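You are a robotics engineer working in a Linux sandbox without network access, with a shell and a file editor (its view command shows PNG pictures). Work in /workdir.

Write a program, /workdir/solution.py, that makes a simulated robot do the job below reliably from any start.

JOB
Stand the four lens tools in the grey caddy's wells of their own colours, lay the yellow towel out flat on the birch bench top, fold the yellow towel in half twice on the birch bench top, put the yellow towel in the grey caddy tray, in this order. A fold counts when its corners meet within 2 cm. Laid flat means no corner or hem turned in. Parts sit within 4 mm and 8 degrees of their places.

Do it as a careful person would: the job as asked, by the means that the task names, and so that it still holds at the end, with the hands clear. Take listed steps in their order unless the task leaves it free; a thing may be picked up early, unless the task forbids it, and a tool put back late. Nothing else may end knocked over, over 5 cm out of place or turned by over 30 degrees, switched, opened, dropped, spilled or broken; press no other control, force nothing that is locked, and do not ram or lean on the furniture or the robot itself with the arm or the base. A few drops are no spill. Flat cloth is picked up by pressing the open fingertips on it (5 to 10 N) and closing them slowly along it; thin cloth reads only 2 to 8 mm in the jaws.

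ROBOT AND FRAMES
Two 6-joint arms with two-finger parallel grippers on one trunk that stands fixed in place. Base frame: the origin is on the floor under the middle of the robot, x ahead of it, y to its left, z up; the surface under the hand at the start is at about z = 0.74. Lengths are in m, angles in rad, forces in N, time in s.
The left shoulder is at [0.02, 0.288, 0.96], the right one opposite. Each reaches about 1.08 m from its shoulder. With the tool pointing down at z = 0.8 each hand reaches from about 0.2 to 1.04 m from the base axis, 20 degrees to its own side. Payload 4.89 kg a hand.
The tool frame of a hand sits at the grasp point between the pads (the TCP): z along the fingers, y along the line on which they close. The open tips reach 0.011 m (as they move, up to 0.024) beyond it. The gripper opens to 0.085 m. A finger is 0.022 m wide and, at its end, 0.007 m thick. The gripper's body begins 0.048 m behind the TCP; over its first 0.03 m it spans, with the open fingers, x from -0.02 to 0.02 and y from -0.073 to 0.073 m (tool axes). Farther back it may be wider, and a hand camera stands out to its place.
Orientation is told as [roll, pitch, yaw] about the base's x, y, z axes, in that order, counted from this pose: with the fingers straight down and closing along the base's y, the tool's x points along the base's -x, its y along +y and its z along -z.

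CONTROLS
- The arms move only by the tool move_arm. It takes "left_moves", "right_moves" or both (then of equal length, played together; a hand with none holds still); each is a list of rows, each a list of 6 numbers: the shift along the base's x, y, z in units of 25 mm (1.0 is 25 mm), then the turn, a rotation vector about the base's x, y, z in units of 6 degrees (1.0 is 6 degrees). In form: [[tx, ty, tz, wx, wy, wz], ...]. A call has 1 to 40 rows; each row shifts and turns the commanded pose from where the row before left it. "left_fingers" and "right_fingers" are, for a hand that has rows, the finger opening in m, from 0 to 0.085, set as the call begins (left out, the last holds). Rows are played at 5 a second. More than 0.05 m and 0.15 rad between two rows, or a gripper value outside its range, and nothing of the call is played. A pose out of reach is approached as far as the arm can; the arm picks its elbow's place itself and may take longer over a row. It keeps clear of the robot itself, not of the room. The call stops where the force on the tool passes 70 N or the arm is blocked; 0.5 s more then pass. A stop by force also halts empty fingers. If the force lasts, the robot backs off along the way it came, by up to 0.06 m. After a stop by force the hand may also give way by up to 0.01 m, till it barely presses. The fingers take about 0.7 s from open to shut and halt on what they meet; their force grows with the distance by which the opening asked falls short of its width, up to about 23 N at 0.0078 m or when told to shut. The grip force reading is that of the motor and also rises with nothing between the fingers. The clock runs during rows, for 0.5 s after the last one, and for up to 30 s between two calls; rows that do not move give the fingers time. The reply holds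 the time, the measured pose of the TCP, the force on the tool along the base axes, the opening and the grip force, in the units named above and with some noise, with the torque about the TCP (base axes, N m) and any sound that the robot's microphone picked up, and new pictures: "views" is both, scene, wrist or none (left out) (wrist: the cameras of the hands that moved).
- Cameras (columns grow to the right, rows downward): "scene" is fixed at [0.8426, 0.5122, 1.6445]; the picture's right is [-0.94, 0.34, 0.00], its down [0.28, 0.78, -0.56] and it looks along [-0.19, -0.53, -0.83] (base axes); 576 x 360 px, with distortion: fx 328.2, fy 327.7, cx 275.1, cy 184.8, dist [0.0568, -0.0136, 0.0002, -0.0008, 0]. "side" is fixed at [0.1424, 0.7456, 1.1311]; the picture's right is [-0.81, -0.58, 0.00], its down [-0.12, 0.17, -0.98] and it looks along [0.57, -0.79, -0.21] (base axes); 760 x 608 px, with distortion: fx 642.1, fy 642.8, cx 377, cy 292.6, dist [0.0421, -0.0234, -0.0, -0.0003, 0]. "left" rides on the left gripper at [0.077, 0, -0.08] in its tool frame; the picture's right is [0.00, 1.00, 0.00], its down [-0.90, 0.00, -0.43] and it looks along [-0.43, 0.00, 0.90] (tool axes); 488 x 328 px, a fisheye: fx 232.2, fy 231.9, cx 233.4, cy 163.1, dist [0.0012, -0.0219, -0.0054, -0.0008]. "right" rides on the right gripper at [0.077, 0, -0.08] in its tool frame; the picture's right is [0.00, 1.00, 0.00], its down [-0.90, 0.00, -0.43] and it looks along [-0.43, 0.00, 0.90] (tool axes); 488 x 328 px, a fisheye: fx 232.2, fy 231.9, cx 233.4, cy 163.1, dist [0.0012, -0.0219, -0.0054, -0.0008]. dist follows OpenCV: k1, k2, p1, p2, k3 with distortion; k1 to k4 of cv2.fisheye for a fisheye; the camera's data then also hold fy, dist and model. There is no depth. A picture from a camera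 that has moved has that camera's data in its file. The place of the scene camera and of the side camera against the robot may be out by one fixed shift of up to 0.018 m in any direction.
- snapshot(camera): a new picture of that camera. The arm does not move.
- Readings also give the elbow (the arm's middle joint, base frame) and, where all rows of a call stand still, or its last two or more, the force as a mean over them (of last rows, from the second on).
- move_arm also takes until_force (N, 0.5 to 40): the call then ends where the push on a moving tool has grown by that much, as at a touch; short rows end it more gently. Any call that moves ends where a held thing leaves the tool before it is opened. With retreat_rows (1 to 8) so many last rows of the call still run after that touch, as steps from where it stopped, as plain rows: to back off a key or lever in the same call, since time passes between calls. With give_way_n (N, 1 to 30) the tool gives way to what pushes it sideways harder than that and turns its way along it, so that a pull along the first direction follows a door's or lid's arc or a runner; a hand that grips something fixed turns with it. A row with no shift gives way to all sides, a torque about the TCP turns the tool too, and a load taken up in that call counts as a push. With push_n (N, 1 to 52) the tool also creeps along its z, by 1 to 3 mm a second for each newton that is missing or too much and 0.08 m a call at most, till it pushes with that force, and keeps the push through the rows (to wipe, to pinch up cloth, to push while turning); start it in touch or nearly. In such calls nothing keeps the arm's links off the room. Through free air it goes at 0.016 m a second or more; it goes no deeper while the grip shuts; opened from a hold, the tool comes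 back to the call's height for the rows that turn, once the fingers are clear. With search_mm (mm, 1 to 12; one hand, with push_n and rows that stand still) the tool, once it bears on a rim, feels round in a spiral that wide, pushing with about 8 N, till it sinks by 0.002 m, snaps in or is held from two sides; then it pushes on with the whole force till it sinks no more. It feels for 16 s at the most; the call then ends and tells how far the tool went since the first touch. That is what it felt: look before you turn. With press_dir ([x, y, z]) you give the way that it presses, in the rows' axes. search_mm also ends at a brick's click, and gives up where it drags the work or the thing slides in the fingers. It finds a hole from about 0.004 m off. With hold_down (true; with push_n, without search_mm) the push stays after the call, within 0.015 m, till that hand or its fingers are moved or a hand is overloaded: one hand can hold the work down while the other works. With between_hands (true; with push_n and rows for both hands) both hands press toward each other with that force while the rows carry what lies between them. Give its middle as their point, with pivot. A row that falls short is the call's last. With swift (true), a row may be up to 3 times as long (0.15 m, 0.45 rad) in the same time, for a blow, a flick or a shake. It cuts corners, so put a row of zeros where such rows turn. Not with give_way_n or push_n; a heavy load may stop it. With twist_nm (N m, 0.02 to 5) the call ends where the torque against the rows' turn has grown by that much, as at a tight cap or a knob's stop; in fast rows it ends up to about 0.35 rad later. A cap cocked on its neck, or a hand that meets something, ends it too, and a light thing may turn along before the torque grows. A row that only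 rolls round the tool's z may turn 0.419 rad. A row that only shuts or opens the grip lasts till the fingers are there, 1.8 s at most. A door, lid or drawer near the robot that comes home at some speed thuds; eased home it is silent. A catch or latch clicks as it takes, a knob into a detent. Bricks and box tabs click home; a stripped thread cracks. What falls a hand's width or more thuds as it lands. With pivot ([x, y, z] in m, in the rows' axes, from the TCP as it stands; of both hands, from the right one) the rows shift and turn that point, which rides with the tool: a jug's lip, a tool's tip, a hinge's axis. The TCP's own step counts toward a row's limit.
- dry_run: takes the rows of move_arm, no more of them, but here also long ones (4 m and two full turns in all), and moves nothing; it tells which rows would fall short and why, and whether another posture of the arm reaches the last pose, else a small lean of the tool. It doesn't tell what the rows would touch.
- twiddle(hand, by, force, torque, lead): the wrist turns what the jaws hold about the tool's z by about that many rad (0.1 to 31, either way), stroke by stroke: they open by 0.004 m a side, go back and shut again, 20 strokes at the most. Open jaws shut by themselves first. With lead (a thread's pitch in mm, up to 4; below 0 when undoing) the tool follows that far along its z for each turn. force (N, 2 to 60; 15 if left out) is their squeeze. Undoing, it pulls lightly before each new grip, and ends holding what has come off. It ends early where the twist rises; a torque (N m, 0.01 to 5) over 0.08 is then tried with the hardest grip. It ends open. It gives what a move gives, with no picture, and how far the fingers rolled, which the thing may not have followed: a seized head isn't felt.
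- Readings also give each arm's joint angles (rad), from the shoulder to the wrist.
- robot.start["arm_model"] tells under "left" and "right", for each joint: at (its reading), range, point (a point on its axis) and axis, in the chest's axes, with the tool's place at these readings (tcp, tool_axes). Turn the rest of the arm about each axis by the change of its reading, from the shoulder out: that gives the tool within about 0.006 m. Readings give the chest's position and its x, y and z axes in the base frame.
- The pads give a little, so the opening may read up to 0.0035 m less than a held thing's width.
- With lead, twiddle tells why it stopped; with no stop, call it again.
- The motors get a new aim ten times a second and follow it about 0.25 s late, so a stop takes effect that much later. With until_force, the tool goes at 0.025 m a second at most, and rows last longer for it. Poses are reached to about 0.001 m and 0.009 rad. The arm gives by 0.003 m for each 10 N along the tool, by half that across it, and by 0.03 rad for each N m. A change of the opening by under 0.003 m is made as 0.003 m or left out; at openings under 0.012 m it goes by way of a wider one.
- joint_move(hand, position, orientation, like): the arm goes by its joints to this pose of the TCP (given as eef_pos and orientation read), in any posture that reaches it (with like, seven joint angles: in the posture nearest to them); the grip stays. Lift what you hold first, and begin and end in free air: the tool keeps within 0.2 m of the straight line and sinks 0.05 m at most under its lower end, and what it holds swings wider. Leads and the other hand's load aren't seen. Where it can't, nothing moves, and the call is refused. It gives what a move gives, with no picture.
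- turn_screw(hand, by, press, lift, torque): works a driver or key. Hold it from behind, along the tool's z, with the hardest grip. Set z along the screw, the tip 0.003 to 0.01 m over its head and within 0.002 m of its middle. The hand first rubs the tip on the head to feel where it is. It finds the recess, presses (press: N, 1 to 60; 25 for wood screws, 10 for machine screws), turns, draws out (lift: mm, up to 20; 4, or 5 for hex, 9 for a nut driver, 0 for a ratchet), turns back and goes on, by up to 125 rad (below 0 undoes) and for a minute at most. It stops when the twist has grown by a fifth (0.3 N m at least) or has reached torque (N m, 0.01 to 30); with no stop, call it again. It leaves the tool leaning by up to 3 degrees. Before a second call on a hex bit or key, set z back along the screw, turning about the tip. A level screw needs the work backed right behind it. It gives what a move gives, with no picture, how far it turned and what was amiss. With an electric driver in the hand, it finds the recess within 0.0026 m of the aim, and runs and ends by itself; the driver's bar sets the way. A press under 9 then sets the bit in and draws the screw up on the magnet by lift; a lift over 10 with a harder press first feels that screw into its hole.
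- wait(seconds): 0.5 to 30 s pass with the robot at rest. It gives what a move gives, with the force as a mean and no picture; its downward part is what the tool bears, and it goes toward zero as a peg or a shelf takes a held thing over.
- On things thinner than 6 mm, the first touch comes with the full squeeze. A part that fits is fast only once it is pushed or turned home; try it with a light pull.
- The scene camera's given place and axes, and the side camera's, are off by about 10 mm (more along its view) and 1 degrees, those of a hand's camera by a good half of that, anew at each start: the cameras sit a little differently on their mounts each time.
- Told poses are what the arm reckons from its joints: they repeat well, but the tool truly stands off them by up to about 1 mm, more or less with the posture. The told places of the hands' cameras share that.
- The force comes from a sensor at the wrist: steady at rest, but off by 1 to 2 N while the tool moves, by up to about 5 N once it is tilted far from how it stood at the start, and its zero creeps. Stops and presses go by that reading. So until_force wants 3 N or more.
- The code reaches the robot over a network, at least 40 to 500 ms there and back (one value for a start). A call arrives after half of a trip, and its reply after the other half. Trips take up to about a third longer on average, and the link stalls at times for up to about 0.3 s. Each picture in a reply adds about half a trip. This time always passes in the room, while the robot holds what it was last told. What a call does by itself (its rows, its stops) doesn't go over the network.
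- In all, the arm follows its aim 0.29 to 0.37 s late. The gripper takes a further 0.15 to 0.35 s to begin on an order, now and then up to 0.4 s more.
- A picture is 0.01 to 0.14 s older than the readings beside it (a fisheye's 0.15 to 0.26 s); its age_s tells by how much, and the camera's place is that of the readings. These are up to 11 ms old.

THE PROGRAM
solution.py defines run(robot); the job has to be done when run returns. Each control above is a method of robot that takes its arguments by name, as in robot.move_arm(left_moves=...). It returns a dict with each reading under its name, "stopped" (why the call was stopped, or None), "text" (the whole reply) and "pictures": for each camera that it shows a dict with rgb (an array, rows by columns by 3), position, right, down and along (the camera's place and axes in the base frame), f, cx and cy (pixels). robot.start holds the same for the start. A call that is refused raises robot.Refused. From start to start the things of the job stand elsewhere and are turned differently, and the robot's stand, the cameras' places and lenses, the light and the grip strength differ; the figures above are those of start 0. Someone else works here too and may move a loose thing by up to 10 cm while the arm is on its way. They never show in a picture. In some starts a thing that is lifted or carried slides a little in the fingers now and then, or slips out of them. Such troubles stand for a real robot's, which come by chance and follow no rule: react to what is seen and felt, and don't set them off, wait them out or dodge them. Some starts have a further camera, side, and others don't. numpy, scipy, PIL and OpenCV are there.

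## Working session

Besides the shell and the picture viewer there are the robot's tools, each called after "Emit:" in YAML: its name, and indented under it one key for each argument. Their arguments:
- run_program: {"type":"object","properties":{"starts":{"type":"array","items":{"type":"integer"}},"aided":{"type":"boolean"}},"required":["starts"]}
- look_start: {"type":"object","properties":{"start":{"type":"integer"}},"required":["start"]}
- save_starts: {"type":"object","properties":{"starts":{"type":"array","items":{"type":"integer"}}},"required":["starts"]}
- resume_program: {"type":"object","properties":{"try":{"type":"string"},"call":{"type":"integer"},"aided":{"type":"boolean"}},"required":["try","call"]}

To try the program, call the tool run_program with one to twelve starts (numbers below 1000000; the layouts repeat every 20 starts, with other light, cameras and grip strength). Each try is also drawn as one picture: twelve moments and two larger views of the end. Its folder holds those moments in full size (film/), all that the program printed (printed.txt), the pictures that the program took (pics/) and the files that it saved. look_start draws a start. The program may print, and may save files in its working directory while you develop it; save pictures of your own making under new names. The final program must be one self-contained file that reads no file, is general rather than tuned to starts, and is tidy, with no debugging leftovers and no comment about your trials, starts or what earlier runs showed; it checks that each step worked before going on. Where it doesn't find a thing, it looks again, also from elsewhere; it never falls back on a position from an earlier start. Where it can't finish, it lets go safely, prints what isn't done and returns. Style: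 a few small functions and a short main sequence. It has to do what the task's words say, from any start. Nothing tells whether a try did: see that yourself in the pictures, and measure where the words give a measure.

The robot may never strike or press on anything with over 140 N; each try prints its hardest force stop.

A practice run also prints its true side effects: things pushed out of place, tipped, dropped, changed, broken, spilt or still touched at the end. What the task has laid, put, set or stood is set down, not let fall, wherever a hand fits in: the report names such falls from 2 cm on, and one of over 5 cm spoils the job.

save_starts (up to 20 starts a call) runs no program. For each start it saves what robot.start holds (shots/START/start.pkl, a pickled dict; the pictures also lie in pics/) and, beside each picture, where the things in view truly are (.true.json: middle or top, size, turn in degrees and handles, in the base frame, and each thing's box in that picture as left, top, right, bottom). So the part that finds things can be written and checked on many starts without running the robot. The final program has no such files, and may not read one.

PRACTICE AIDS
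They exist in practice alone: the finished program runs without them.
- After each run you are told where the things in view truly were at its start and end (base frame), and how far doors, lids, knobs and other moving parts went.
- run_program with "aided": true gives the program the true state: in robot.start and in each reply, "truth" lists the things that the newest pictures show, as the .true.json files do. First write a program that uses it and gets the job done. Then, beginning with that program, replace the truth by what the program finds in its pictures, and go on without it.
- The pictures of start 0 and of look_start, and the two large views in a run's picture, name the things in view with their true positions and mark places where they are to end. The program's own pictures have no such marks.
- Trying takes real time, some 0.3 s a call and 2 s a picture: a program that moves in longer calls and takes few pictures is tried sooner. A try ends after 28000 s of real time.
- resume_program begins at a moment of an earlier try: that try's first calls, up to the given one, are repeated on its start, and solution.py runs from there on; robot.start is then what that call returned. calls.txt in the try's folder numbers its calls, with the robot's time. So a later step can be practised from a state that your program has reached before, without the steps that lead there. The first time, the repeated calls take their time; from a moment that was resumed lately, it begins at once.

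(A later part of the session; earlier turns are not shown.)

View /tmp/a.png

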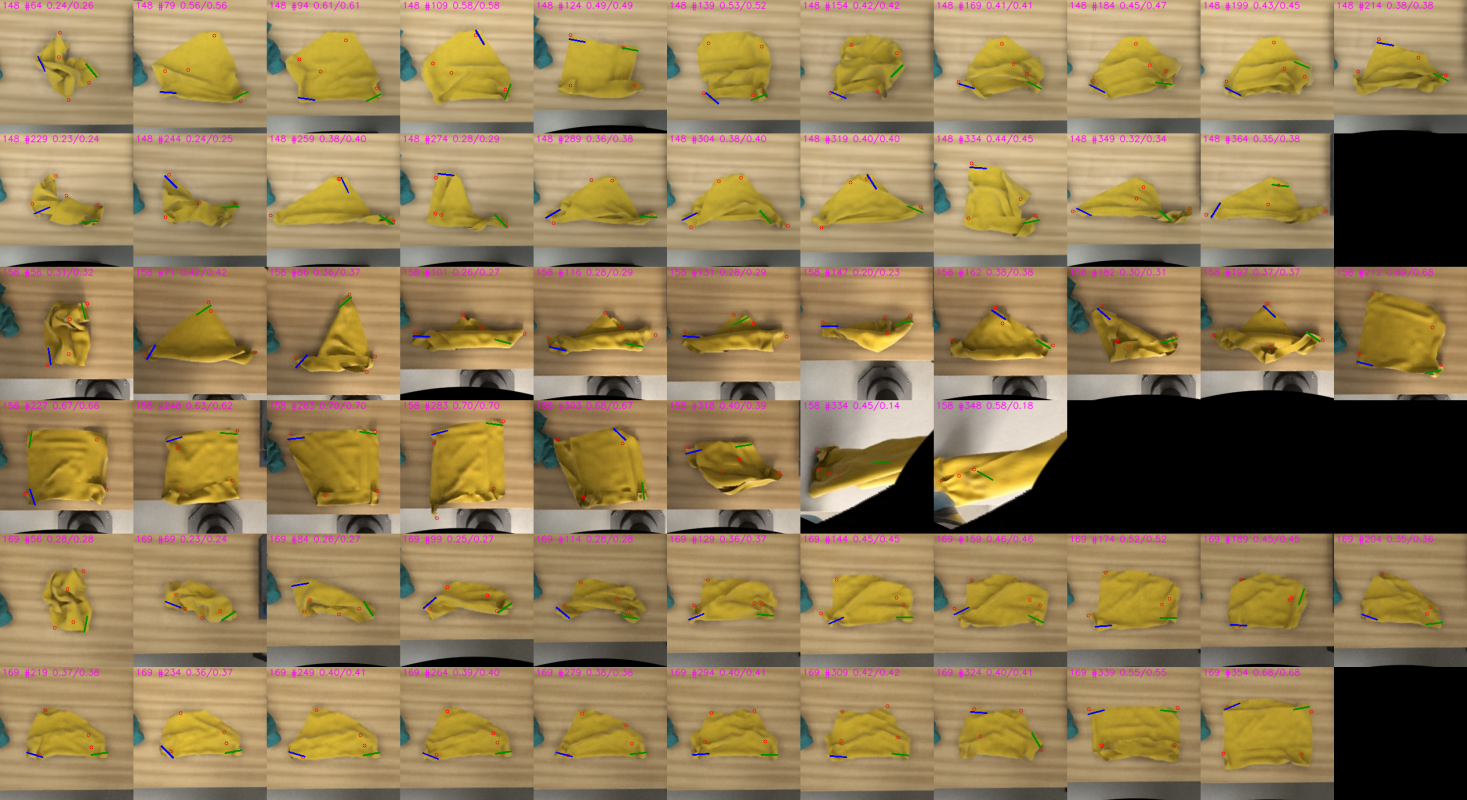

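```bash
cd /workdir/dev; grep -A34 "^#318 " ../runs/053_start158/dbg.txt | cut -c1-215; for s in 118 122; do echo == $s; awk '/towel \[\[/{ if ($0 ~ /0\.00[0-9]\]/ && !f) {f=1; for(i=n-11;i<=n;i++) print L[i]; print; exit} } {L[++n]=$0}' ../runs/049_start$s/dbg.txt | cut -c1-200; done
```

```text
#318 t=775.6 r=2376 11 L [0.6634, 0.174, 1.1654] [0, 12, 0] F[-0.9, 0.3, -0.9] w0.0851/0 R [0.4582, -0.25, 1.0197] [0, 0, 0] F[0.0, 0.1, -0.4] w0.0851/0 {'views': 'wrist', 'left_fingers': 0.085, 'right_fingers': 0.0
      towel [[0.626, 0.306, 0.756], [0.541, 0.183, 0.741], [0.537, -0.012, 0.778], [0.583, 0.126, 0.741]] 0.787 0.39
ROUND cover 0.40 False [0.2467, 0.1938, 0.2205, 0.2349] [0.0462, 0.0046, 0.0129, 0.0044] [0.049, 0.3747] {}
#319 t=779.8 r=2381 15 L [0.6114, 0.285, 0.8152] [-2, 0, 13] F[-0.3, 0.3, 0.4] w0.0559/0 R [0.6322, 0.1104, 0.8141] [2, 0, 8] F[-0.1, -0.7, -0.1] w0.0564/0 {'views': 'wrist', 'left_fingers': 0.056, 'right_fingers': 
   edge [0.009, 0.001] 0.4708752307685526
   edge [0.0, -0.002] 0.7651045771299012
#320 t=782.7 r=2385 5 L [0.6198, 0.2845, 0.77] [-2, 0, 14] F[-0.4, 0.7, 0.2] w0.0559/0 R [0.6325, 0.1082, 0.7706] [2, 0, 8] F[0.3, -0.6, 0.0] w0.0564/0 {'until_force': 12}
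#321 t=785.0 r=2390 7 L [0.6202, 0.284, 0.7613] [-2, 0, 14] F[-2.1, 0.0, 6.9] w0.0568/2 R [0.633, 0.1079, 0.7622] [2, 0, 8] F[-1.2, -1.2, 6.6] w0.0568/2 {'push_n': 7, 'press_dir': [0, 0, -1]}
#322 t=788.4 r=2405 3 L [0.621, 0.2819, 0.7684] [-2, 0, 14] F[0.9, -6.8, 7.6] w0.0080/33 R [0.6322, 0.1114, 0.766] [3, 0, 8] F[-0.6, 8.8, 6.6] w0.0032/39 {'push_n': 7, 'press_dir': [0, 0, -1], 'left_fingers': 0.0, '
#323 t=790.6 r=2413 2 L [0.6197, 0.2809, 0.7772] [-2, 0, 14] F[1.0, -10.4, -0.1] w0.0037/39 R [0.6312, 0.1114, 0.7747] [3, 0, 8] F[-1.5, 10.1, -0.5] w0.0032/40 {}
PINCH 0 left o0.056 w0.0037/39 right o0.056 w0.0032/40
#324 t=792.2 r=2419 4 L [0.6119, 0.269, 0.9234] [0, 0, 12] F[1.0, -8.8, -0.6] w0.0037/39 R [0.6178, 0.1028, 0.9231] [0, 0, 5] F[-1.1, 8.9, -0.8] w0.0032/39 {}
#325 t=794.1 r=2425 5 L [0.5744, 0.2573, 1.1135] [0, 0, 10] F[1.0, -9.1, -0.6] w0.0037/39 R [0.5739, 0.0907, 1.1139] [0, 0, 4] F[-1.1, 9.3, -0.9] w0.0032/39 {}
#326 t=795.3 r=2428 26 L [0.574, 0.2564, 1.1137] [0, 0, 10] F[0.7, -6.5, -0.4] w0.0037/39 R [0.5732, 0.0919, 1.1147] [0, 0, 4] F[-0.9, 6.6, -0.1] w0.0028/40 {'until_force': 3} stopped in row 3 (left hand): the force
   way -1 run-up [0.23, 0.0] half 0.0789
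#327 t=797.8 r=2437 8 L [0.8334, 0.2532, 1.0942] [1, 0, 10] F[0.2, -3.4, -0.1] w0.0037/39 R [0.8233, 0.0945, 1.096] [-2, -27, 3] F[-0.5, 2.3, -0.8] w0.0028/39 {}
#328 t=799.0 r=2441 2 L [0.8331, 0.2533, 1.0347] [0, 0, 10] F[0.0, -2.5, -0.1] w0.0037/39 R [0.8245, 0.0951, 1.0373] [-2, -21, 4] F[-0.1, 2.5, -0.5] w0.0028/38 {}
#329 t=802.3 r=2452 12 L [0.5832, 0.254, 0.7932] [0, 0, 10] F[0.3, -2.8, -0.2] w0.0037/39 R [0.584, 0.0949, 0.793] [0, 0, 4] F[-0.4, 3.1, -0.1] w0.0028/38 {}
#330 t=803.7 r=2457 3 L [0.5434, 0.2527, 0.77] [0, 0, 10] F[1.3, -2.2, 3.7] w0.0037/38 R [0.5435, 0.0949, 0.7705] [0, 0, 3] F[0.7, 2.1, 2.4] w0.0028/39 {}
#331 t=805.1 r=2463 3 L [0.523, 0.2629, 0.768] [0, 0, 10] F[-0.3, 0.3, -0.2] w0.0605/0 R [0.5231, 0.0839, 0.7675] [0, 0, 3] F[0.3, -0.3, -0.2] w0.0600/0 {'left_fingers': 0.06, 'right_fingers': 0.06}
#332 t=806.6 r=2467 3 L [0.5231, 0.2641, 0.9006] [0, 0, 10] F[-0.5, 0.5, -0.4] w0.0605/0 R [0.5225, 0.0838, 0.9003] [0, 0, 3] F[-0.1, -0.1, -1.0] w0.0600/0 {}
#333 t=809.8 r=2477 11 L [0.6582, 0.1735, 1.1657] [0, 12, 0] F[-1.1, 1.1, -0.8] w0.0851/0 R [0.4535, -0.2498, 1.0197] [0, 0, 0] F[-0.1, -0.2, -0.8] w0.0851/0 {'views': 'wrist', 'left_fingers': 0.085, 'right_fingers'
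      towel [[0.427, -0.265, 0.751], [0.49, -0.207, 0.749], [0.439, -0.323, 0.802], [0.455, -0.285, 0.963]] 1.024 0.14
#334 t=813.1 r=2489 20 L [0.3628, -0.1727, 1.1081] [0, -15, 0] F[-1.1, -0.3, 0.9] w0.0851/0 R [0.3489, -0.5714, 1.02] [0, 0, 0] F[-0.3, -1.6, -1.0] w0.0851/0 {'views': 'wrist', 'left_fingers': 0.085, 'right_fingers'
      towel [[0.372, -0.569, 0.752], [0.441, -0.558, 0.752], [0.348, -0.634, 0.8], [0.355, -0.605, 0.964]] 1.024 0.14
ROUND cover 0.45 False [0.3722, 0.1769, 0.2921, 0.1481] [0.0068, 0.0013, 0.0078, 0.0002] [0.039, 0.3747] {}
#335 t=817.3 r=2500 15 L [0.5011, 0.4826, 1.0109] [0, 0, 0] F[-0.5, 0.2, 0.0] w0.0851/0 {} stops so far: 1
#336 t=820.4 r=2511 11 R [0.3935, -0.7814, 0.8145] [0, 0, 0] F[0.0, -0.8, 0.0] w0.0600/0 {'views': 'wrist', 'right_fingers': 0.06} stops so far: 1
      towel [[0.348, -0.592, 0.744], [0.438, -0.566, 0.751], [0.362, -0.689, 0.741], [0.391, -0.794, 0.774]] 0.815 0.32
   edge [-0.005, 0.011] 0.12549417615907388
#337 t=823.2 r=2519 5 R [0.3879, -0.7709, 0.77] [0, 0, 0] F[0.0, -0.6, 0.4] w0.0605/0 {'until_force': 12} stops so far: 1
#338 t=825.4 r=2527 7 R [0.3884, -0.7721, 0.7641] [0, 0, 0] F[0.3, -0.6, 6.5] w0.0607/2 {'push_n': 7, 'press_dir': [0, 0, -1]} stops so far: 1
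#339 t=829.3 r=2546 3 R [0.3882, -0.7724, 0.7707] [0, 0, 0] F[0.6, -0.8, 7.3] w0.0076/23 {'push_n': 7, 'press_dir': [0, 0, -1], 'right_fingers': 0.0} stops so far: 1
#340 t=830.5 r=2553 2 R [0.388, -0.7713, 0.7787] [0, 0, 0] F[0.1, -0.5, -0.4] w0.0064/19 {} stops so far: 1
PINCH 0 right o0.060 w0.0064/19
== 118
#174 t=449.5 r=1479 5 L [0.5736, 0.2593, 1.1138] [0, 0, -12] F[-0.6, -0.1, -1.0] w0.0041/42 R [0.574, 0.0717, 1.1137] [0, 0, -39] F[0.8, 0.8, -1.3] w0.0032/42 {}
#175 t=453.6 r=1500 24 L [0.5736, 0.3285, 1.1135] [0, 0, -12] F[-0.6, -2.4, 0.0] w0.0041/42 R [0.5739, 0.0022, 1.1139] [0, 0, -39] F[1.2, 2.0, -0.5] w0.0032/43 {'views': 'both', 'until_force': 3} stop
      towel [[0.587, 0.327, 1.093], [0.51, 0.178, 0.922], [0.58, -0.001, 1.102], [0.534, 0.144, 1.077]] 1.115 0.18
   way -1 run-up [0.23, 0.0] half 0.1605
#176 t=456.5 r=1511 8 L [0.8331, 0.3259, 1.0944] [0, 0, -11] F[-0.5, -1.7, -0.9] w0.0041/42 R [0.8269, 0.005, 1.0972] [9, -12, -40] F[0.6, 2.1, -1.1] w0.0027/42 {}
#177 t=457.9 r=1517 2 L [0.8343, 0.3261, 1.035] [0, 0, -11] F[-0.9, -1.9, -0.4] w0.0041/41 R [0.8298, 0.0055, 1.0368] [6, -8, -39] F[1.1, 2.2, -0.7] w0.0032/42 {}
#178 t=461.6 r=1534 14 L [0.4936, 0.3266, 0.794] [0, 0, -11] F[-0.2, -1.4, -0.5] w0.0041/42 R [0.4943, 0.0058, 0.7947] [0, 0, -39] F[1.3, 2.7, -0.1] w0.0027/41 {}
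#179 t=463.1 r=1544 3 L [0.454, 0.3259, 0.7687] [0, 0, -12] F[0.6, -1.9, 3.3] w0.0041/42 R [0.4537, 0.0046, 0.7684] [0, 0, -39] F[1.9, 2.5, 2.0] w0.0032/41 {'views': 'wrist'}
      towel [[0.468, 0.324, 0.748], [0.555, 0.158, 0.748], [0.459, 0.001, 0.757], [0.417, 0.144, 0.75]] 0.776 0.27
#180 t=465.6 r=1558 3 L [0.4335, 0.3356, 0.7671] [0, 0, -11] F[0.0, 0.1, -0.3] w0.0604/0 R [0.4331, -0.0058, 0.7677] [0, 0, -39] F[1.1, 0.4, -0.5] w0.0604/0 {'views': 'wrist', 'left_fingers': 0.06, 'r
      towel [[0.438, 0.328, 0.767], [0.549, 0.163, 0.756], [0.439, 0.009, 0.765], [0.396, 0.157, 0.743]] 0.773 0.32
#181 t=467.6 r=1568 3 L [0.4332, 0.3356, 0.9005] [0, 0, -11] F[0.1, 0.5, -0.7] w0.0604/0 R [0.4331, -0.0052, 0.8998] [0, 0, -39] F[0.6, 0.7, -0.8] w0.0604/0 {'views': 'wrist'}
      towel [[0.511, 0.26, 0.001], [0.25, 0.233, 0.001], [0.393, 0.008, 0.046], [0.434, 0.199, 0.01]] 0.046 0.47
== 122
      towel [[0.596, 0.243, 1.116], [0.621, 0.264, 1.128], [0.553, 0.089, 0.97], [0.63, 0.067, 1.091]] 1.143 0.21
   way -1 run-up [0.23, 0.0] half 0.0941
#82 t=190.2 r=523 8 L [0.8768, 0.2631, 1.0957] [2, 2, -139] F[-0.4, -0.5, -0.2] w0.0064/33 R [0.8658, 0.0749, 1.0979] [12, -31, -22] F[-1.4, 0.2, -0.8] w0.0028/13 {}
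#83 t=191.2 r=528 2 L [0.879, 0.2626, 1.0344] [0, 0, -138] F[0.6, -0.8, -0.6] w0.0064/33 R [0.8681, 0.0748, 1.0379] [9, -25, -21] F[-1.1, 0.1, -0.5] w0.0028/13 {}
#84 t=194.8 r=547 14 L [0.5388, 0.2631, 0.7935] [0, 0, -138] F[1.3, 0.1, 0.6] w0.0064/34 R [0.5398, 0.0748, 0.794] [0, 0, -19] F[0.4, 0.3, -0.6] w0.0028/13 {}
#85 t=196.1 r=557 3 L [0.5022, 0.2621, 0.7756] [0, 0, -139] F[5.1, -1.2, 18.8] w0.0068/34 R [0.4985, 0.0748, 0.7681] [0, 0, -19] F[0.5, 1.5, 0.2] w0.0028/13 {'views': 'wrist'}
      towel [[0.478, 0.242, 0.78], [0.504, 0.261, 0.79], [0.59, 0.119, 0.744], [0.511, 0.07, 0.744]] 0.805 0.21
#86 t=198.0 r=568 3 L [0.4788, 0.2729, 0.7673] [0, 0, -138] F[0.8, -0.1, 0.3] w0.0608/0 R [0.4788, 0.0648, 0.7678] [0, 0, -19] F[0.4, 0.0, -0.2] w0.0596/0 {'views': 'wrist', 'left_fingers': 0.06, 'rig
      towel [[0.459, 0.263, 0.783], [0.473, 0.284, 0.78], [0.588, 0.124, 0.744], [0.497, 0.061, 0.741]] 0.796 0.25
#87 t=199.3 r=576 3 L [0.4788, 0.2729, 0.8996] [0, 0, -138] F[0.8, -0.5, -0.7] w0.0604/0 R [0.4781, 0.0645, 0.9002] [0, 0, -19] F[-0.2, 0.0, -0.7] w0.0596/0 {'views': 'wrist'}
      towel [[0.415, 0.279, 0.712], [0.445, 0.233, 0.618], [0.586, 0.134, 0.744], [0.512, 0.062, 0.741]] 0.776 0.25
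#88 t=203.8 r=590 19 L [0.7034, 0.1689, 1.1664] [0, 12, 0] F[0.8, -0.1, -0.8] w0.0852/0 R [0.4986, -0.2496, 1.0195] [0, 0, 0] F[-0.2, 0.4, -0.4] w0.0852/0 {'views': 'wrist', 'left_fingers': 0.085, 'ri
      towel [[0.508, 0.103, 0.01], [0.522, 0.077, 0.001], [0.316, 0.219, 0.002], [0.29, 0.095, 0.001]] 0.053 0.35
```

```bash
cd /workdir/dev; ls; wc -l p1_core.py p2_rig.py p3_tools.py p4_cloth.py e9.py; cat mk.sh; cat e9.py
```

```text
base.py
body.py
c1.py
c2.py
c3.py
c4.py
c5.py
cal.py
cal2.py
cstat.py
curl.py
dbg.py
dr.py
e1.py
e2.py
e3.py
e4.py
e5.py
e6.py
e7.py
e8.py
e9.py
ear2.py
ears.py
f1.py
f2.py
fe.py
fl.py
folds.py
gaps.py
ik.py
inhand.py
last.sh
mk.sh
mock.py
old
ov.sh
p1_core.py
p2_rig.py
p3_tools.py
p4_cloth.py
packs.py
pics.py
pin.py
pk.py
pstat.py
queue.txt
rounds.py
rstat.py
seq.py
show.py
sk.py
st.py
strips.py
t1.py
t2.py
t3.py
tr.py
ts.py
vf.py
vg.py
wstat.py
x1.py
x2.py
x3.py
x4.py
x5.py
x6.py
x7.py
x8.py
x9.py
xa.py
xb.py
xc.py
xd.py
zoom.py
  185 p1_core.py
  113 p2_rig.py
  338 p3_tools.py
  637 p4_cloth.py
    9 e9.py
 1282 total
#!/bin/bash
cd /workdir/dev; cat p1_core.py p2_rig.py p3_tools.py p4_cloth.py "$@" dbg.py > ../solution.py; python3 -m pyflakes ../solution.py 2>/dev/null || python3 -m py_compile ../solution.py


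PARAMS, PATIENCE = {}, 850
WATCH = set()
def spread(folds):
    t = _Spy.it.truth.get("yellow towel")
    if not t: return None
    c = np.array(t["own_corners"]); d = sorted(round(1000 * np.linalg.norm(a - b)) for a, b in itertools.combinations(c, 2))
    return "TRUE", (d[:2] if folds == 1 else d), t["top_z"]
```

```bash
cd /workdir/dev; sed -n 1,420p p4_cloth.py
```

```text
# ---------------------------------------------------------------- seeing the towel

def aim(hand, target, distance):
    """A pose from which the camera sees the bench round a point, clear of the fingers."""
    for pitch in range(12, -50, -3):
        rotation = turn([0, 1, 0], pitch) @ upright()
        position = above(target, 0) - rotation @ (CAMERA + distance * unit([-0.22, 0, 1]))
        if in_reach(hand, position, rotation):
            break
    return position, rotation


def overview(rig, xy, distance):
    """The left camera's view of the bench round a point, with the right hand out of the way."""
    aside = above([xy[0] - 0.15, min(xy[1] - 0.38, -0.25)], 0.28), upright()
    rig.move({"left": [aim("left", xy, distance)], "right": [aside]}, rest=2, views="wrist", fingers=0.085)
    return rig.view("left")


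def bare(view, points):
    """Whether nothing but wood or the towel shows at these points."""
    return sample(view.clear, view.project(points))


def work_spot(view, bench):
    """The middle of the bare patch beside the caddy, nearest the robot, that best takes the spread towel."""
    grid = np.stack(np.meshgrid(*[np.arange(-0.4, 0.4, 0.005)] * 2, indexing="ij"), axis=-1) + bench.spot
    free = bare(view, above(grid, 0)).astype(np.float32)
    free[abs(grid - bench.tray()[0] + [0.03, 0]).max(axis=2) < 0.12] = 0
    tight, wide = (cv2.blur(free, size, borderType=cv2.BORDER_CONSTANT) for size in ((71, 77), (101, 77)))
    score = tight + 0.2 * cv2.blur(wide, (21, 1)) - 0.3 * grid[..., 0]
    return grid[np.unravel_index(score.argmax(), score.shape)]


def front_edge(view, xy):
    """The x of the bench's front edge on the near side of a point."""
    grid = np.stack(np.meshgrid(np.arange(-0.3, 0, 0.0005), np.linspace(-0.25, 0.25, 41)), axis=-1) + xy
    rgb = sample(view.rgb, view.project(above(grid, 0)))
    warmth = (rgb[..., 0] - rgb[..., 2]).clip(0, 0.5)
    return np.median([grid[0, 10 + np.correlate(row, np.repeat([-1, 1], 10)).argmax(), 0] for row in warmth])


def towel_outline(view, height=0.003):
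    """The towel's outline at this height: points 2 mm apart, anticlockwise, or None."""
    rgb = cv2.resize(view.rgb, None, fx=3, fy=3, interpolation=cv2.INTER_LINEAR)
    mask = cv2.morphologyEx(colour_mask(rgb, "yellow"), cv2.MORPH_CLOSE, np.ones((5, 5)))
    contour = max(cv2.findContours(mask, cv2.RETR_EXTERNAL, cv2.CHAIN_APPROX_NONE)[0], key=cv2.contourArea, default=[])
    if len(contour) < 200:
        return None
    points = view.hit((contour[::3, 0] - 1) / 3, height)
    if cv2.contourArea(points.astype(np.float32), True) < 0:
        points = points[::-1]
    points = np.vstack([points, points[:1]])
    length = np.r_[0, np.cumsum(np.linalg.norm(np.diff(points, axis=0), axis=1))]
    return np.column_stack([np.interp(np.arange(0, length[-1], 0.002), length, p) for p in points.T])


def find_towel(rig, xy, distance):
    """A view centred on the towel, sought first round xy, and its outline."""
    for offset in ((0, 0), (0, -0.25), (0, 0.25), (0.15, 0)):
        view = overview(rig, xy + offset, distance if offset == (0, 0) else 0.55)
        outline = towel_outline(view)
        if outline is not None and np.linalg.norm(middle(outline) - xy - offset) > 0.08:
            view = overview(rig, middle(outline), distance)
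            outline = towel_outline(view)
        if outline is not None:
            return view, outline
    raise GiveUp("the towel was not found")


def middle(outline):
    return (outline.max(axis=0) + outline.min(axis=0)) / 2


def cover(outline):
    """The share of the spread towel's area that the outline holds."""
    return cv2.contourArea(outline.astype(np.float32)) / TOWEL ** 2


Vertex = collections.namedtuple("Vertex", "xy angle outward missing")


def vertices(outline):
    """The outline's outward corners; of a towel that is nearly spread, where its four corners belong."""
    if cover(outline) > 0.9:
        return [Vertex(xy, 90, heading(xy - middle(outline)), max(1.4 * gap - 0.005, 0))
                for xy, gap in zip(quadrangle(outline), measure(outline)[1])]
    ahead, behind = (heading((np.roll(outline, k, axis=0) - outline).T) for k in (-16, 16))
    angles = (behind - ahead) % 360
    sharpest = np.min([np.roll(angles, k) for k in range(-12, 13)], axis=0)
    return [Vertex(outline[i], angles[i], ahead[i] + angles[i] / 2 + 180, 0)
            for i in np.flatnonzero((angles == sharpest) & (angles < 150))]


def quadrangle(outline, yaw=0):
    """Where four straight edges fitted to the outline meet: far left, far right, near right, near left along yaw."""
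    box = cv2.boxPoints(cv2.minAreaRect(outline.astype(np.float32)))
    box = box[np.argsort((yaw + 90 - heading((box - box.mean(axis=0)).T)) % 360)]
    ends, lines = [np.linalg.norm(outline - corner, axis=1).argmin() for corner in box], []
    for start, end in zip(np.roll(ends, -1), ends):
        edge = np.roll(outline, -start, axis=0)[:max((end - start) % len(outline), 8)]
        edge = edge[len(edge) // 8:-(len(edge) // 8)]
        normal = np.linalg.svd(edge - edge.mean(axis=0))[2][1]
        lines.append([*normal, -normal @ edge.mean(axis=0)])
    meets = np.cross(np.roll(lines, 1, axis=0), lines)
    return meets[:, :2] / (meets[:, 2:] + 1e-12)


def measure(outline, yaw=0):
    """The lengths of the far, right, near and left edge, and how far the outline falls short of each corner."""
    corners = quadrangle(outline, yaw)
    return (np.linalg.norm(corners - np.roll(corners, -1, axis=0), axis=1),
            np.linalg.norm(outline - corners[:, None], axis=2).min(axis=1))


def is_flat(outline):
    sides, gaps = measure(outline)
    return cover(outline) > 0.96 and sides.min() > 0.97 * TOWEL and gaps.max() < 0.011


# ---------------------------------------------------------------- pinching the towel

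Pinch = collections.namedtuple("Pinch", "cost xy rotation outward opening edge")


def pressing(force):
    return dict(push_n=force, press_dir=[0, 0, -1])


def tip_pose(xy, height, rotation):
    """The pose that has the fingertips at this height over xy."""
    return above(xy, height + 0.011 * abs(rotation[2, 0]) + 0.012 * abs(rotation[2, 1])) - 0.024 * rotation[:, 2], rotation


def splayed(yaw, splay):
    """The hand turned by yaw, its wrist leaning toward the camera's side."""
    return turn([*direction(yaw + 90), 0], -splay) @ upright(yaw)


def level_grip(hand, xy, yaw):
    """The most upright turn of the hand that reaches xy with both fingertips on the bench, or None."""
    for lean in sorted(range(-32, 33, 4), key=abs):
        if -172 < yaw * SIDE[hand] < 130 and in_reach(hand, *tip_pose(xy, 0.03, splayed(yaw, lean))):
            return splayed(yaw, lean)
    return None


def carry_pose(hand, xy, height, yaw, outward=None):
    rotation = level_grip(hand, xy, yaw) if height < 0.05 else None
    if rotation is None:
        rotation = leaned(hand, above(xy, height + 0.03), upright(yaw), outward)[1]
    return tip_pose(xy, height, rotation)


def pinch_at(hand, outline, xy, yaw, outward, opening):
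    """The pinch that closes on xy with the hand turned so, or None where it is out of reach."""
    rotation, distances = level_grip(hand, xy, yaw), np.linalg.norm(outline - xy, axis=1)
    if rotation is None:
        return None
    cost = 0.002 * np.degrees(np.arccos(-rotation[2, 2].clip(-1, 1))) + 0.00003 * abs(yaw)
    return Pinch(cost, xy, rotation, outward, opening, outline[distances < distances.min() + 0.048])


def has_room(pinch, view, bench):
    points = hand_points(pinch.opening + 0.006) @ pinch.rotation.T + tip_pose(pinch.xy, 0, pinch.rotation)[0]
    return bare(view, above(points[points[:, 2] < TABLE + 0.015], 0)).all() and clearance(points, bench.places()) > 0.008


def hem_pinches(hand, view, outline, vertex, bench):
    """Ways to pinch beside a vertex, closing along one of its two edges so that its tip stays uncreased."""
    found = []
    for sense, flip in itertools.product((1, -1), (90, -90)):
        outward = vertex.outward + sense * min(vertex.angle, 110) / 2
        xy = vertex.xy - (0.025 + vertex.missing) * direction(outward) - sense * 0.012 * direction(outward - 90)
        pinch = pinch_at(hand, outline, xy, wrap(outward + flip), outward, 0.056)
        if pinch and has_room(pinch, view, bench):
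            found.append(pinch._replace(rotation=turn([*direction(outward + 90), 0], 2) @ pinch.rotation))
    return found


def edge_shift(view, edge, span=0.012):
    """How far a stretch of the towel's outline has moved, or None if it is not seen."""
    steps = np.roll(edge, -2, axis=0) - np.roll(edge, 2, axis=0)
    good = np.linalg.norm(steps, axis=1) < 0.01
    points = above(edge[good], 0.003)
    normals = view.project(points + 0.3 * np.cross(above(steps[good], -TABLE), [0, 0, 1])) - view.project(points)
    mask = cv2.GaussianBlur(view.mask("yellow"), (0, 0), 2)
    stay = 1 - 0.03 * np.linspace(-1, 1, 25) ** 2
    shift, share = slide(view, mask, points, normals, span, span / 12, lambda d: d * np.outer(stay, stay).reshape(-1, 1))
    dbg("   edge", shift, share)  #D
    return shift if share > 0.1 else None


def squeeze(rig, plans):
    """Press the open fingertips on the cloth and close them; return the pinches that hold nothing."""
    hands = list(plans)
    rig.move({h: [tip_pose(p.xy, 0.006, p.rotation)] for h, p in plans.items()}, step=0.01, until_force=12)
    rig.grip(hands, None, rows=7, **pressing(7))
    rig.grip(hands, 0.0, rows=3, **pressing(7))
    rig.shift(hands, [0, 0, 0.012], step=0.012)
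    return {h: p for h, p in plans.items() if not rig.holding(h)}


def take(rig, plans, follow=True):
    """Pinch the cloth as planned; return the pinches made, or None with the hands open and clear."""
    path = {h: [leaned(h, above(p.xy, 0.17), p.rotation), tip_pose(p.xy, 0.05, p.rotation)] for h, p in plans.items()}
    made = {}
    for attempt in range(3):
        if not rig.move(path, fingers={h: p.opening for h, p in plans.items()}, rest=2, views="wrist"):
            break
        shifts = {h: shift for h, p in plans.items() if (shift := edge_shift(rig.view(h), p.edge)) is not None}
        if len(shifts) < len(plans) and not attempt:
            break
        plans = {h: p._replace(xy=p.xy + shifts.get(h, 0), edge=p.edge + shifts.get(h, 0)) if follow else p for h, p in plans.items()}
        made.update(plans)
        keep("pinch", plans=dict(plans), params=dict(PARAMS), attempt=attempt)  #D
        missed = squeeze(rig, plans)
        dbg("PINCH", attempt, *["%s o%.3f w%.4f/%.0f" % (h, p.opening, rig.width(h), rig.state[h + "_gripper_force"]) for h, p in plans.items()])  #D
        if not missed:
            return made
        plans = {h: p._replace(opening=min(p.opening + 0.014, 0.084), xy=p.xy - 0.007 * direction(p.outward))
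                 for h, p in missed.items()}
        path = {h: [tip_pose(p.xy, 0.05, p.rotation)] for h, p in plans.items()}
    return let_go(rig, list(made or plans))


def carry(rig, poses, **options):
    """Move the hands on to their poses, also when the cloth slips out of one of them."""
    for _ in range(3):
        if rig.move({h: [pose] for h, pose in poses.items()}, **options) or "left the tool" not in (rig.state["stopped"] or ""):
            break


def let_go(rig, hands, strokes=None, opening=0.04, **options):
    """Open the hands and lift them; with strokes, smooth the pinched cloth down on the way."""
    if strokes:
        rig.move({h: [(rig.pose(h)[0] + [*strokes[h], 0], rig.pose(h)[1])] for h in hands}, step=0.01, fingers=opening, **options)
    else:
        rig.grip(hands, opening)
    rig.move({h: [leaned(h, above(rig.pose(h)[0], max(TRAVEL, rig.pose(h)[0][2] - TABLE)), rig.pose(h)[1])] for h in hands})


class Pair:
    """Both hands, carrying the towel stretched between two pinches."""

    def __init__(self, rig, pinches):
        self.rig, chord = rig, pinches["left"].xy - pinches["right"].xy
        self.start, self.half = pinches["right"].xy + chord / 2, np.linalg.norm(chord) / 2
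        self.skew = wrap(heading(chord) - 90)
        self.yaws = {h: wrap(yaw_of(p.rotation) - self.skew, -20 * SIDE[h]) for h, p in pinches.items()}

    def poses(self, xy, height, skew=0, lean=0):
        across = direction(90 + skew)
        poses = {h: carry_pose(h, xy + SIDE[h] * self.half * across, height, yaw + skew, [1, 0]) for h, yaw in self.yaws.items()}
        if lean:
            poses["right"] = tip_pose(xy - self.half * across, height, turn([*across, 0], lean) @ upright(self.yaws["right"] + skew))
        return poses

    def go(self, xy, height, skew=0, lean=0, **options):
        """Carry the towel there; tell whether both hands still hold it."""
        carry(self.rig, self.poses(xy, height, skew, lean), **options)
        return all(self.rig.holding(h) for h in BOTH)

    def stretch(self):
        poses = {h: self.rig.pose(h) for h in BOTH}
        self.rig.move({h: [(p + [0, SIDE[h] * (0.21 - self.half), 0], r)] for h, (p, r) in poses.items()},
                      step=0.005, until_force=3)
        self.half += (self.rig.pose("left")[0] - self.rig.pose("right")[0] - poses["left"][0] + poses["right"][0])[1] / 2 - 0.003


# ---------------------------------------------------------------- spreading the towel

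def choose_pair(view, outline, bench, whim, sideways):
    """A pinch for each hand at the two vertices most like the ends of one hem: the far one, or one at the side."""
    tips = vertices(outline)
    ways = {(h, i): hem_pinches(h, view, outline, v, bench) for h in BOTH for i, v in enumerate(tips)}
    farness, fullness = np.interp(cover(outline), [0.35, 0.45], [0.08, 0.3]), np.interp(cover(outline), [0.55, 0.9], [0.6, 5])
    costs = [0.0015 * min(abs(v.angle - 88), 40 if v.angle < 88 else 90) - farness * v.xy[0] + whim() for v in tips]
    options = []
    for (i, p), (j, q) in itertools.permutations(enumerate(tips), 2):
        length, skew = np.linalg.norm(p.xy - q.xy), wrap(heading(p.xy - q.xy) - 90)
        if length > 0.15 and abs(skew) < 100:
            aside = (outline - q.xy) @ direction(skew)
            cost = costs[i] + costs[j] + fullness * abs(length - TOWEL) + 0.6 * min(aside.max(), -aside.min())
            cost += abs(skew) * (-0.002 if sideways else 0.0002)
            options += [(cost + sum(c.cost + 0.001 * abs(wrap(c.outward - skew - 90 * side)) for c, side in ((a, 1), (b, -1))), {"left": a, "right": b})
                        for a in ways["left", i] for b in ways["right", j]]
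    for _, plans in sorted(options, key=lambda option: option[0]):
        carried = Pair(None, plans).poses(bench.spot, 0.16)
        if (arms_apart({h: tip_pose(p.xy, 0, p.rotation) for h, p in plans.items()}) and arms_apart(carried)
                and all(-150 < SIDE[h] * yaw_of(rotation) < 120 for h, (_, rotation) in carried.items())):
            return plans
    return None


def lay_down(rig, hand, spot):
    """Hang the towel from one hand and lay it lengthwise on the work spot."""
    other = BOTH[hand == "left"]
    park(rig, other)
    here, rotation = rig.pose(hand)
    for xy, height in ((here, 0.38), (spot + [0.04, -0.1 * SIDE[hand]], 0.38), (spot + [-0.06, 0.15 * SIDE[hand]], 0.03)):
        carry(rig, {hand: carry_pose(hand, xy, height, yaw_of(rotation))})
    let_go(rig, [hand])


def shake_out(rig, view, outline, bench, rng):
    """Bring the towel to the work spot with one hand, by a tip of it or else by its middle; tell if it was lifted."""
    ways = [(way.cost + 0.0005 * v.angle, h, way) for v in vertices(outline) for h in BOTH
            for way in hem_pinches(h, view, outline, v, bench)]
    centre = max(outline[::8] * 0.3 + 0.7 * middle(outline),
                 key=lambda xy: cv2.pointPolygonTest(outline.astype(np.float32), tuple(xy), True))
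    for hand, yaw in itertools.product(BOTH, range(-90, 91, 30)):
        way = pinch_at(hand, outline, centre, yaw, yaw, 0.06)
        if way and clearance(hand_points(0.06) @ way.rotation.T + above(centre, 0.024), bench.places()) > 0.008:
            ways.append((way.cost + 0.1, hand, way))
    if not ways:
        raise GiveUp("the towel lies out of reach")
    _, hand, way = min(ways, key=lambda option: option[0] + 0.05 * rng.random())
    keep("plan", outline=outline, plans={hand: way})  #D
    park(rig, BOTH[hand == "left"])
    if pinches := take(rig, {hand: way}):
        lay_down(rig, hand, bench.spot)
    return bool(pinches)


def drape(rig, pair, spot, share):
    """Lift the towel by two points, draw it taut and lay it down toward the robot, the less far the more it is bunched."""
    pair.half -= 0.005
    if pair.go((pair.start + spot) / 2, 0.16, pair.skew / 2) and pair.go(spot - [0.03, 0], 0.35):
        pair.stretch()
        run_up = next((x for x in np.arange(0.23, 0, -0.01)
                       if all(r[2, 2] < -0.52 for _, r in pair.poses(spot + [x, 0], 0.33).values())), 0)
        far, low = spot + [run_up, 0], np.interp(run_up, [0.17, 0.23], [0.32, 0.27])
        dbg("   way", -1, "run-up", far - spot, "half", pair.half)  #D
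        if all(map(rig.holding, BOTH)) and pair.go(far, 0.33, rest=2) and pair.go(far, low):
            end = spot - [np.interp(share, [0.4, 0.7], [0.06, 0.13]) if pair.half < 0.17 else 0.05, 0]
            pair.go(end + [0.04, 0], 0.03, step=0.03)
            pair.go(end, 0.004, step=0.02)
            return let_go(rig, BOTH, {h: [-0.02, 0.01 * SIDE[h]] for h in BOTH}, 0.06)
    holders = [h for h in BOTH if rig.holding(h)]
    return lay_down(rig, holders[0], spot) if holders else let_go(rig, BOTH)


def drag(rig, starts, ends):
    """Press the towel with both hands' fingertips and slide it over the bench."""
    turns = {h: level_grip(h, max(starts[h], ends[h], key=lambda xy: xy[0]), 0) for h in BOTH}
    if any(rotation is None for rotation in turns.values()):
        return
    rig.move({h: [tip_pose(starts[h], 0.05, turns[h])] for h in BOTH}, fingers=0.02)
    rig.move({h: [tip_pose(starts[h], 0.005, turns[h])] for h in BOTH}, step=0.012, until_force=12)
    rig.grip(BOTH, None, rows=3, **pressing(5))
    rig.move({h: [(rig.pose(h)[0] + [*(ends[h] - starts[h]), 0], turns[h])] for h in BOTH}, step=0.012, **pressing(5))
    rig.shift(BOTH, [0, 0, 0.08], step=0.02)


def pad_place(outline, xy, inward):
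    """The first place from xy on at which both fingertips rest on the towel."""
    for place in xy + np.outer(np.arange(0, 0.08, 0.004), inward):
        if all(cv2.pointPolygonTest(outline.astype(np.float32), tuple(place + offset), False) > 0
               for offset in itertools.product((-0.009, 0.009), (-0.02, 0.02))):
            break
    return place


def smooth(rig, bench, outline):
    """Slide the near hem off the bench so that it hangs open, and draw it back over the edge."""
    corners = quadrangle(outline)
    x = min(corners[2:, 0].mean() + 0.09, corners[:2, 0].mean() - 0.63 * TOWEL)
    starts = {h: pad_place(outline, [x, np.interp(x, *corners[side].T) - 0.04 * SIDE[h]], [0, -SIDE[h]])
              for h, side in zip(BOTH, ([3, 0], [2, 1]))}
    half = (starts["left"] - starts["right"])[1] / 2 + 0.005
    drag(rig, starts, {h: np.array([bench.front + 0.018, bench.spot[1] + SIDE[h] * half]) for h in BOTH})
    outline = find_towel(rig, bench.spot - [0.05, 0], 0.45)[1]
    keep("plan", outline=outline, plans={})  #D
    corners = dict(zip(BOTH, quadrangle(outline)))
    starts = {h: pad_place(outline, corners[h] - [0.014, 0.03 * SIDE[h]], [-0.7, -0.7 * SIDE[h]]) for h in BOTH}
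    drag(rig, starts, {h: starts[h] + [bench.front + TOWEL + 0.025, bench.spot[1] + SIDE[h] * TOWEL / 2] - corners[h] for h in BOTH})


def press_corners(rig, outline):
    """Brush each corner that looks blunt outward with the shut fingers and press it flat."""
    for hand, xy, gap in zip(("left", "right", "right", "left"), quadrangle(outline), measure(outline)[1]):
        if gap > 0.0065:
            start, end = (carry_pose(hand, xy + inset * unit(middle(outline) - xy), 0.004, 0) for inset in (0.035 + 2 * gap, 0.01))
            park(rig, BOTH[hand == "left"])
            rig.move({hand: [leaned(hand, above(start[0], TRAVEL), start[1]), (start[0] + [0, 0, 0.04], start[1])]}, fingers=0.0)
            rig.move({hand: [start, end]}, step=0.015)
            rig.grip([hand], None, rows=3, **pressing(6))
            rig.shift([hand], [0, 0, 0.05], step=0.025)


def regrip(rig, view, outline, bench, shares, rng):
    """Drape the towel anew, by other corners if the shares that it covered before show no gain; tell if it was lifted."""
    share, stuck = shares[-1], shares[-1] < max(shares[-5:-2]) + 0.05
    sideways = 0.55 < share < min(shares[-2] + 0.05, 0.76) and rng.random() < 0.8
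    plans = choose_pair(view, outline, bench, lambda: (0.08 if stuck else 0.015) * rng.random(), sideways)
    if plans is None:
        return shake_out(rig, view, outline, bench, rng)
    keep("plan", outline=outline, plans=plans)  #D
    if pinches := take(rig, plans):
        drape(rig, Pair(rig, pinches), bench.spot, share)
    return bool(pinches)


def spread_towel(rig, bench, rng):
    """Drape and smooth the towel until it lies flat; return its outline."""
    smoothed, misses, pressed, shares = 0, 0, False, [0, 0]
    while rig.state["t"] < PATIENCE:
        view, outline = find_towel(rig, bench.spot, 0.52)
        bench.spot = work_spot(view, bench)
        bench.front = bench.front or front_edge(view, bench.spot)
        share, (sides, gaps) = cover(outline), measure(outline)
        dbg("ROUND cover %.2f" % share, is_flat(outline), sides, gaps, bench.spot - bench.caddy[:2], PARAMS)  #D
        keep("round", outline=outline, params=dict(PARAMS), way=-1)  #D
        placed = (abs(middle(outline) - bench.spot) < [0.12, 0.07]).all()
        nearly = placed and share > 0.72 and 0.88 < sides[0] / TOWEL < 1.1
        if placed and smoothed and not pressed and share > 0.96 and gaps.max() > 0.0065:
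            keep("plan", outline=outline, plans={})  #D
```

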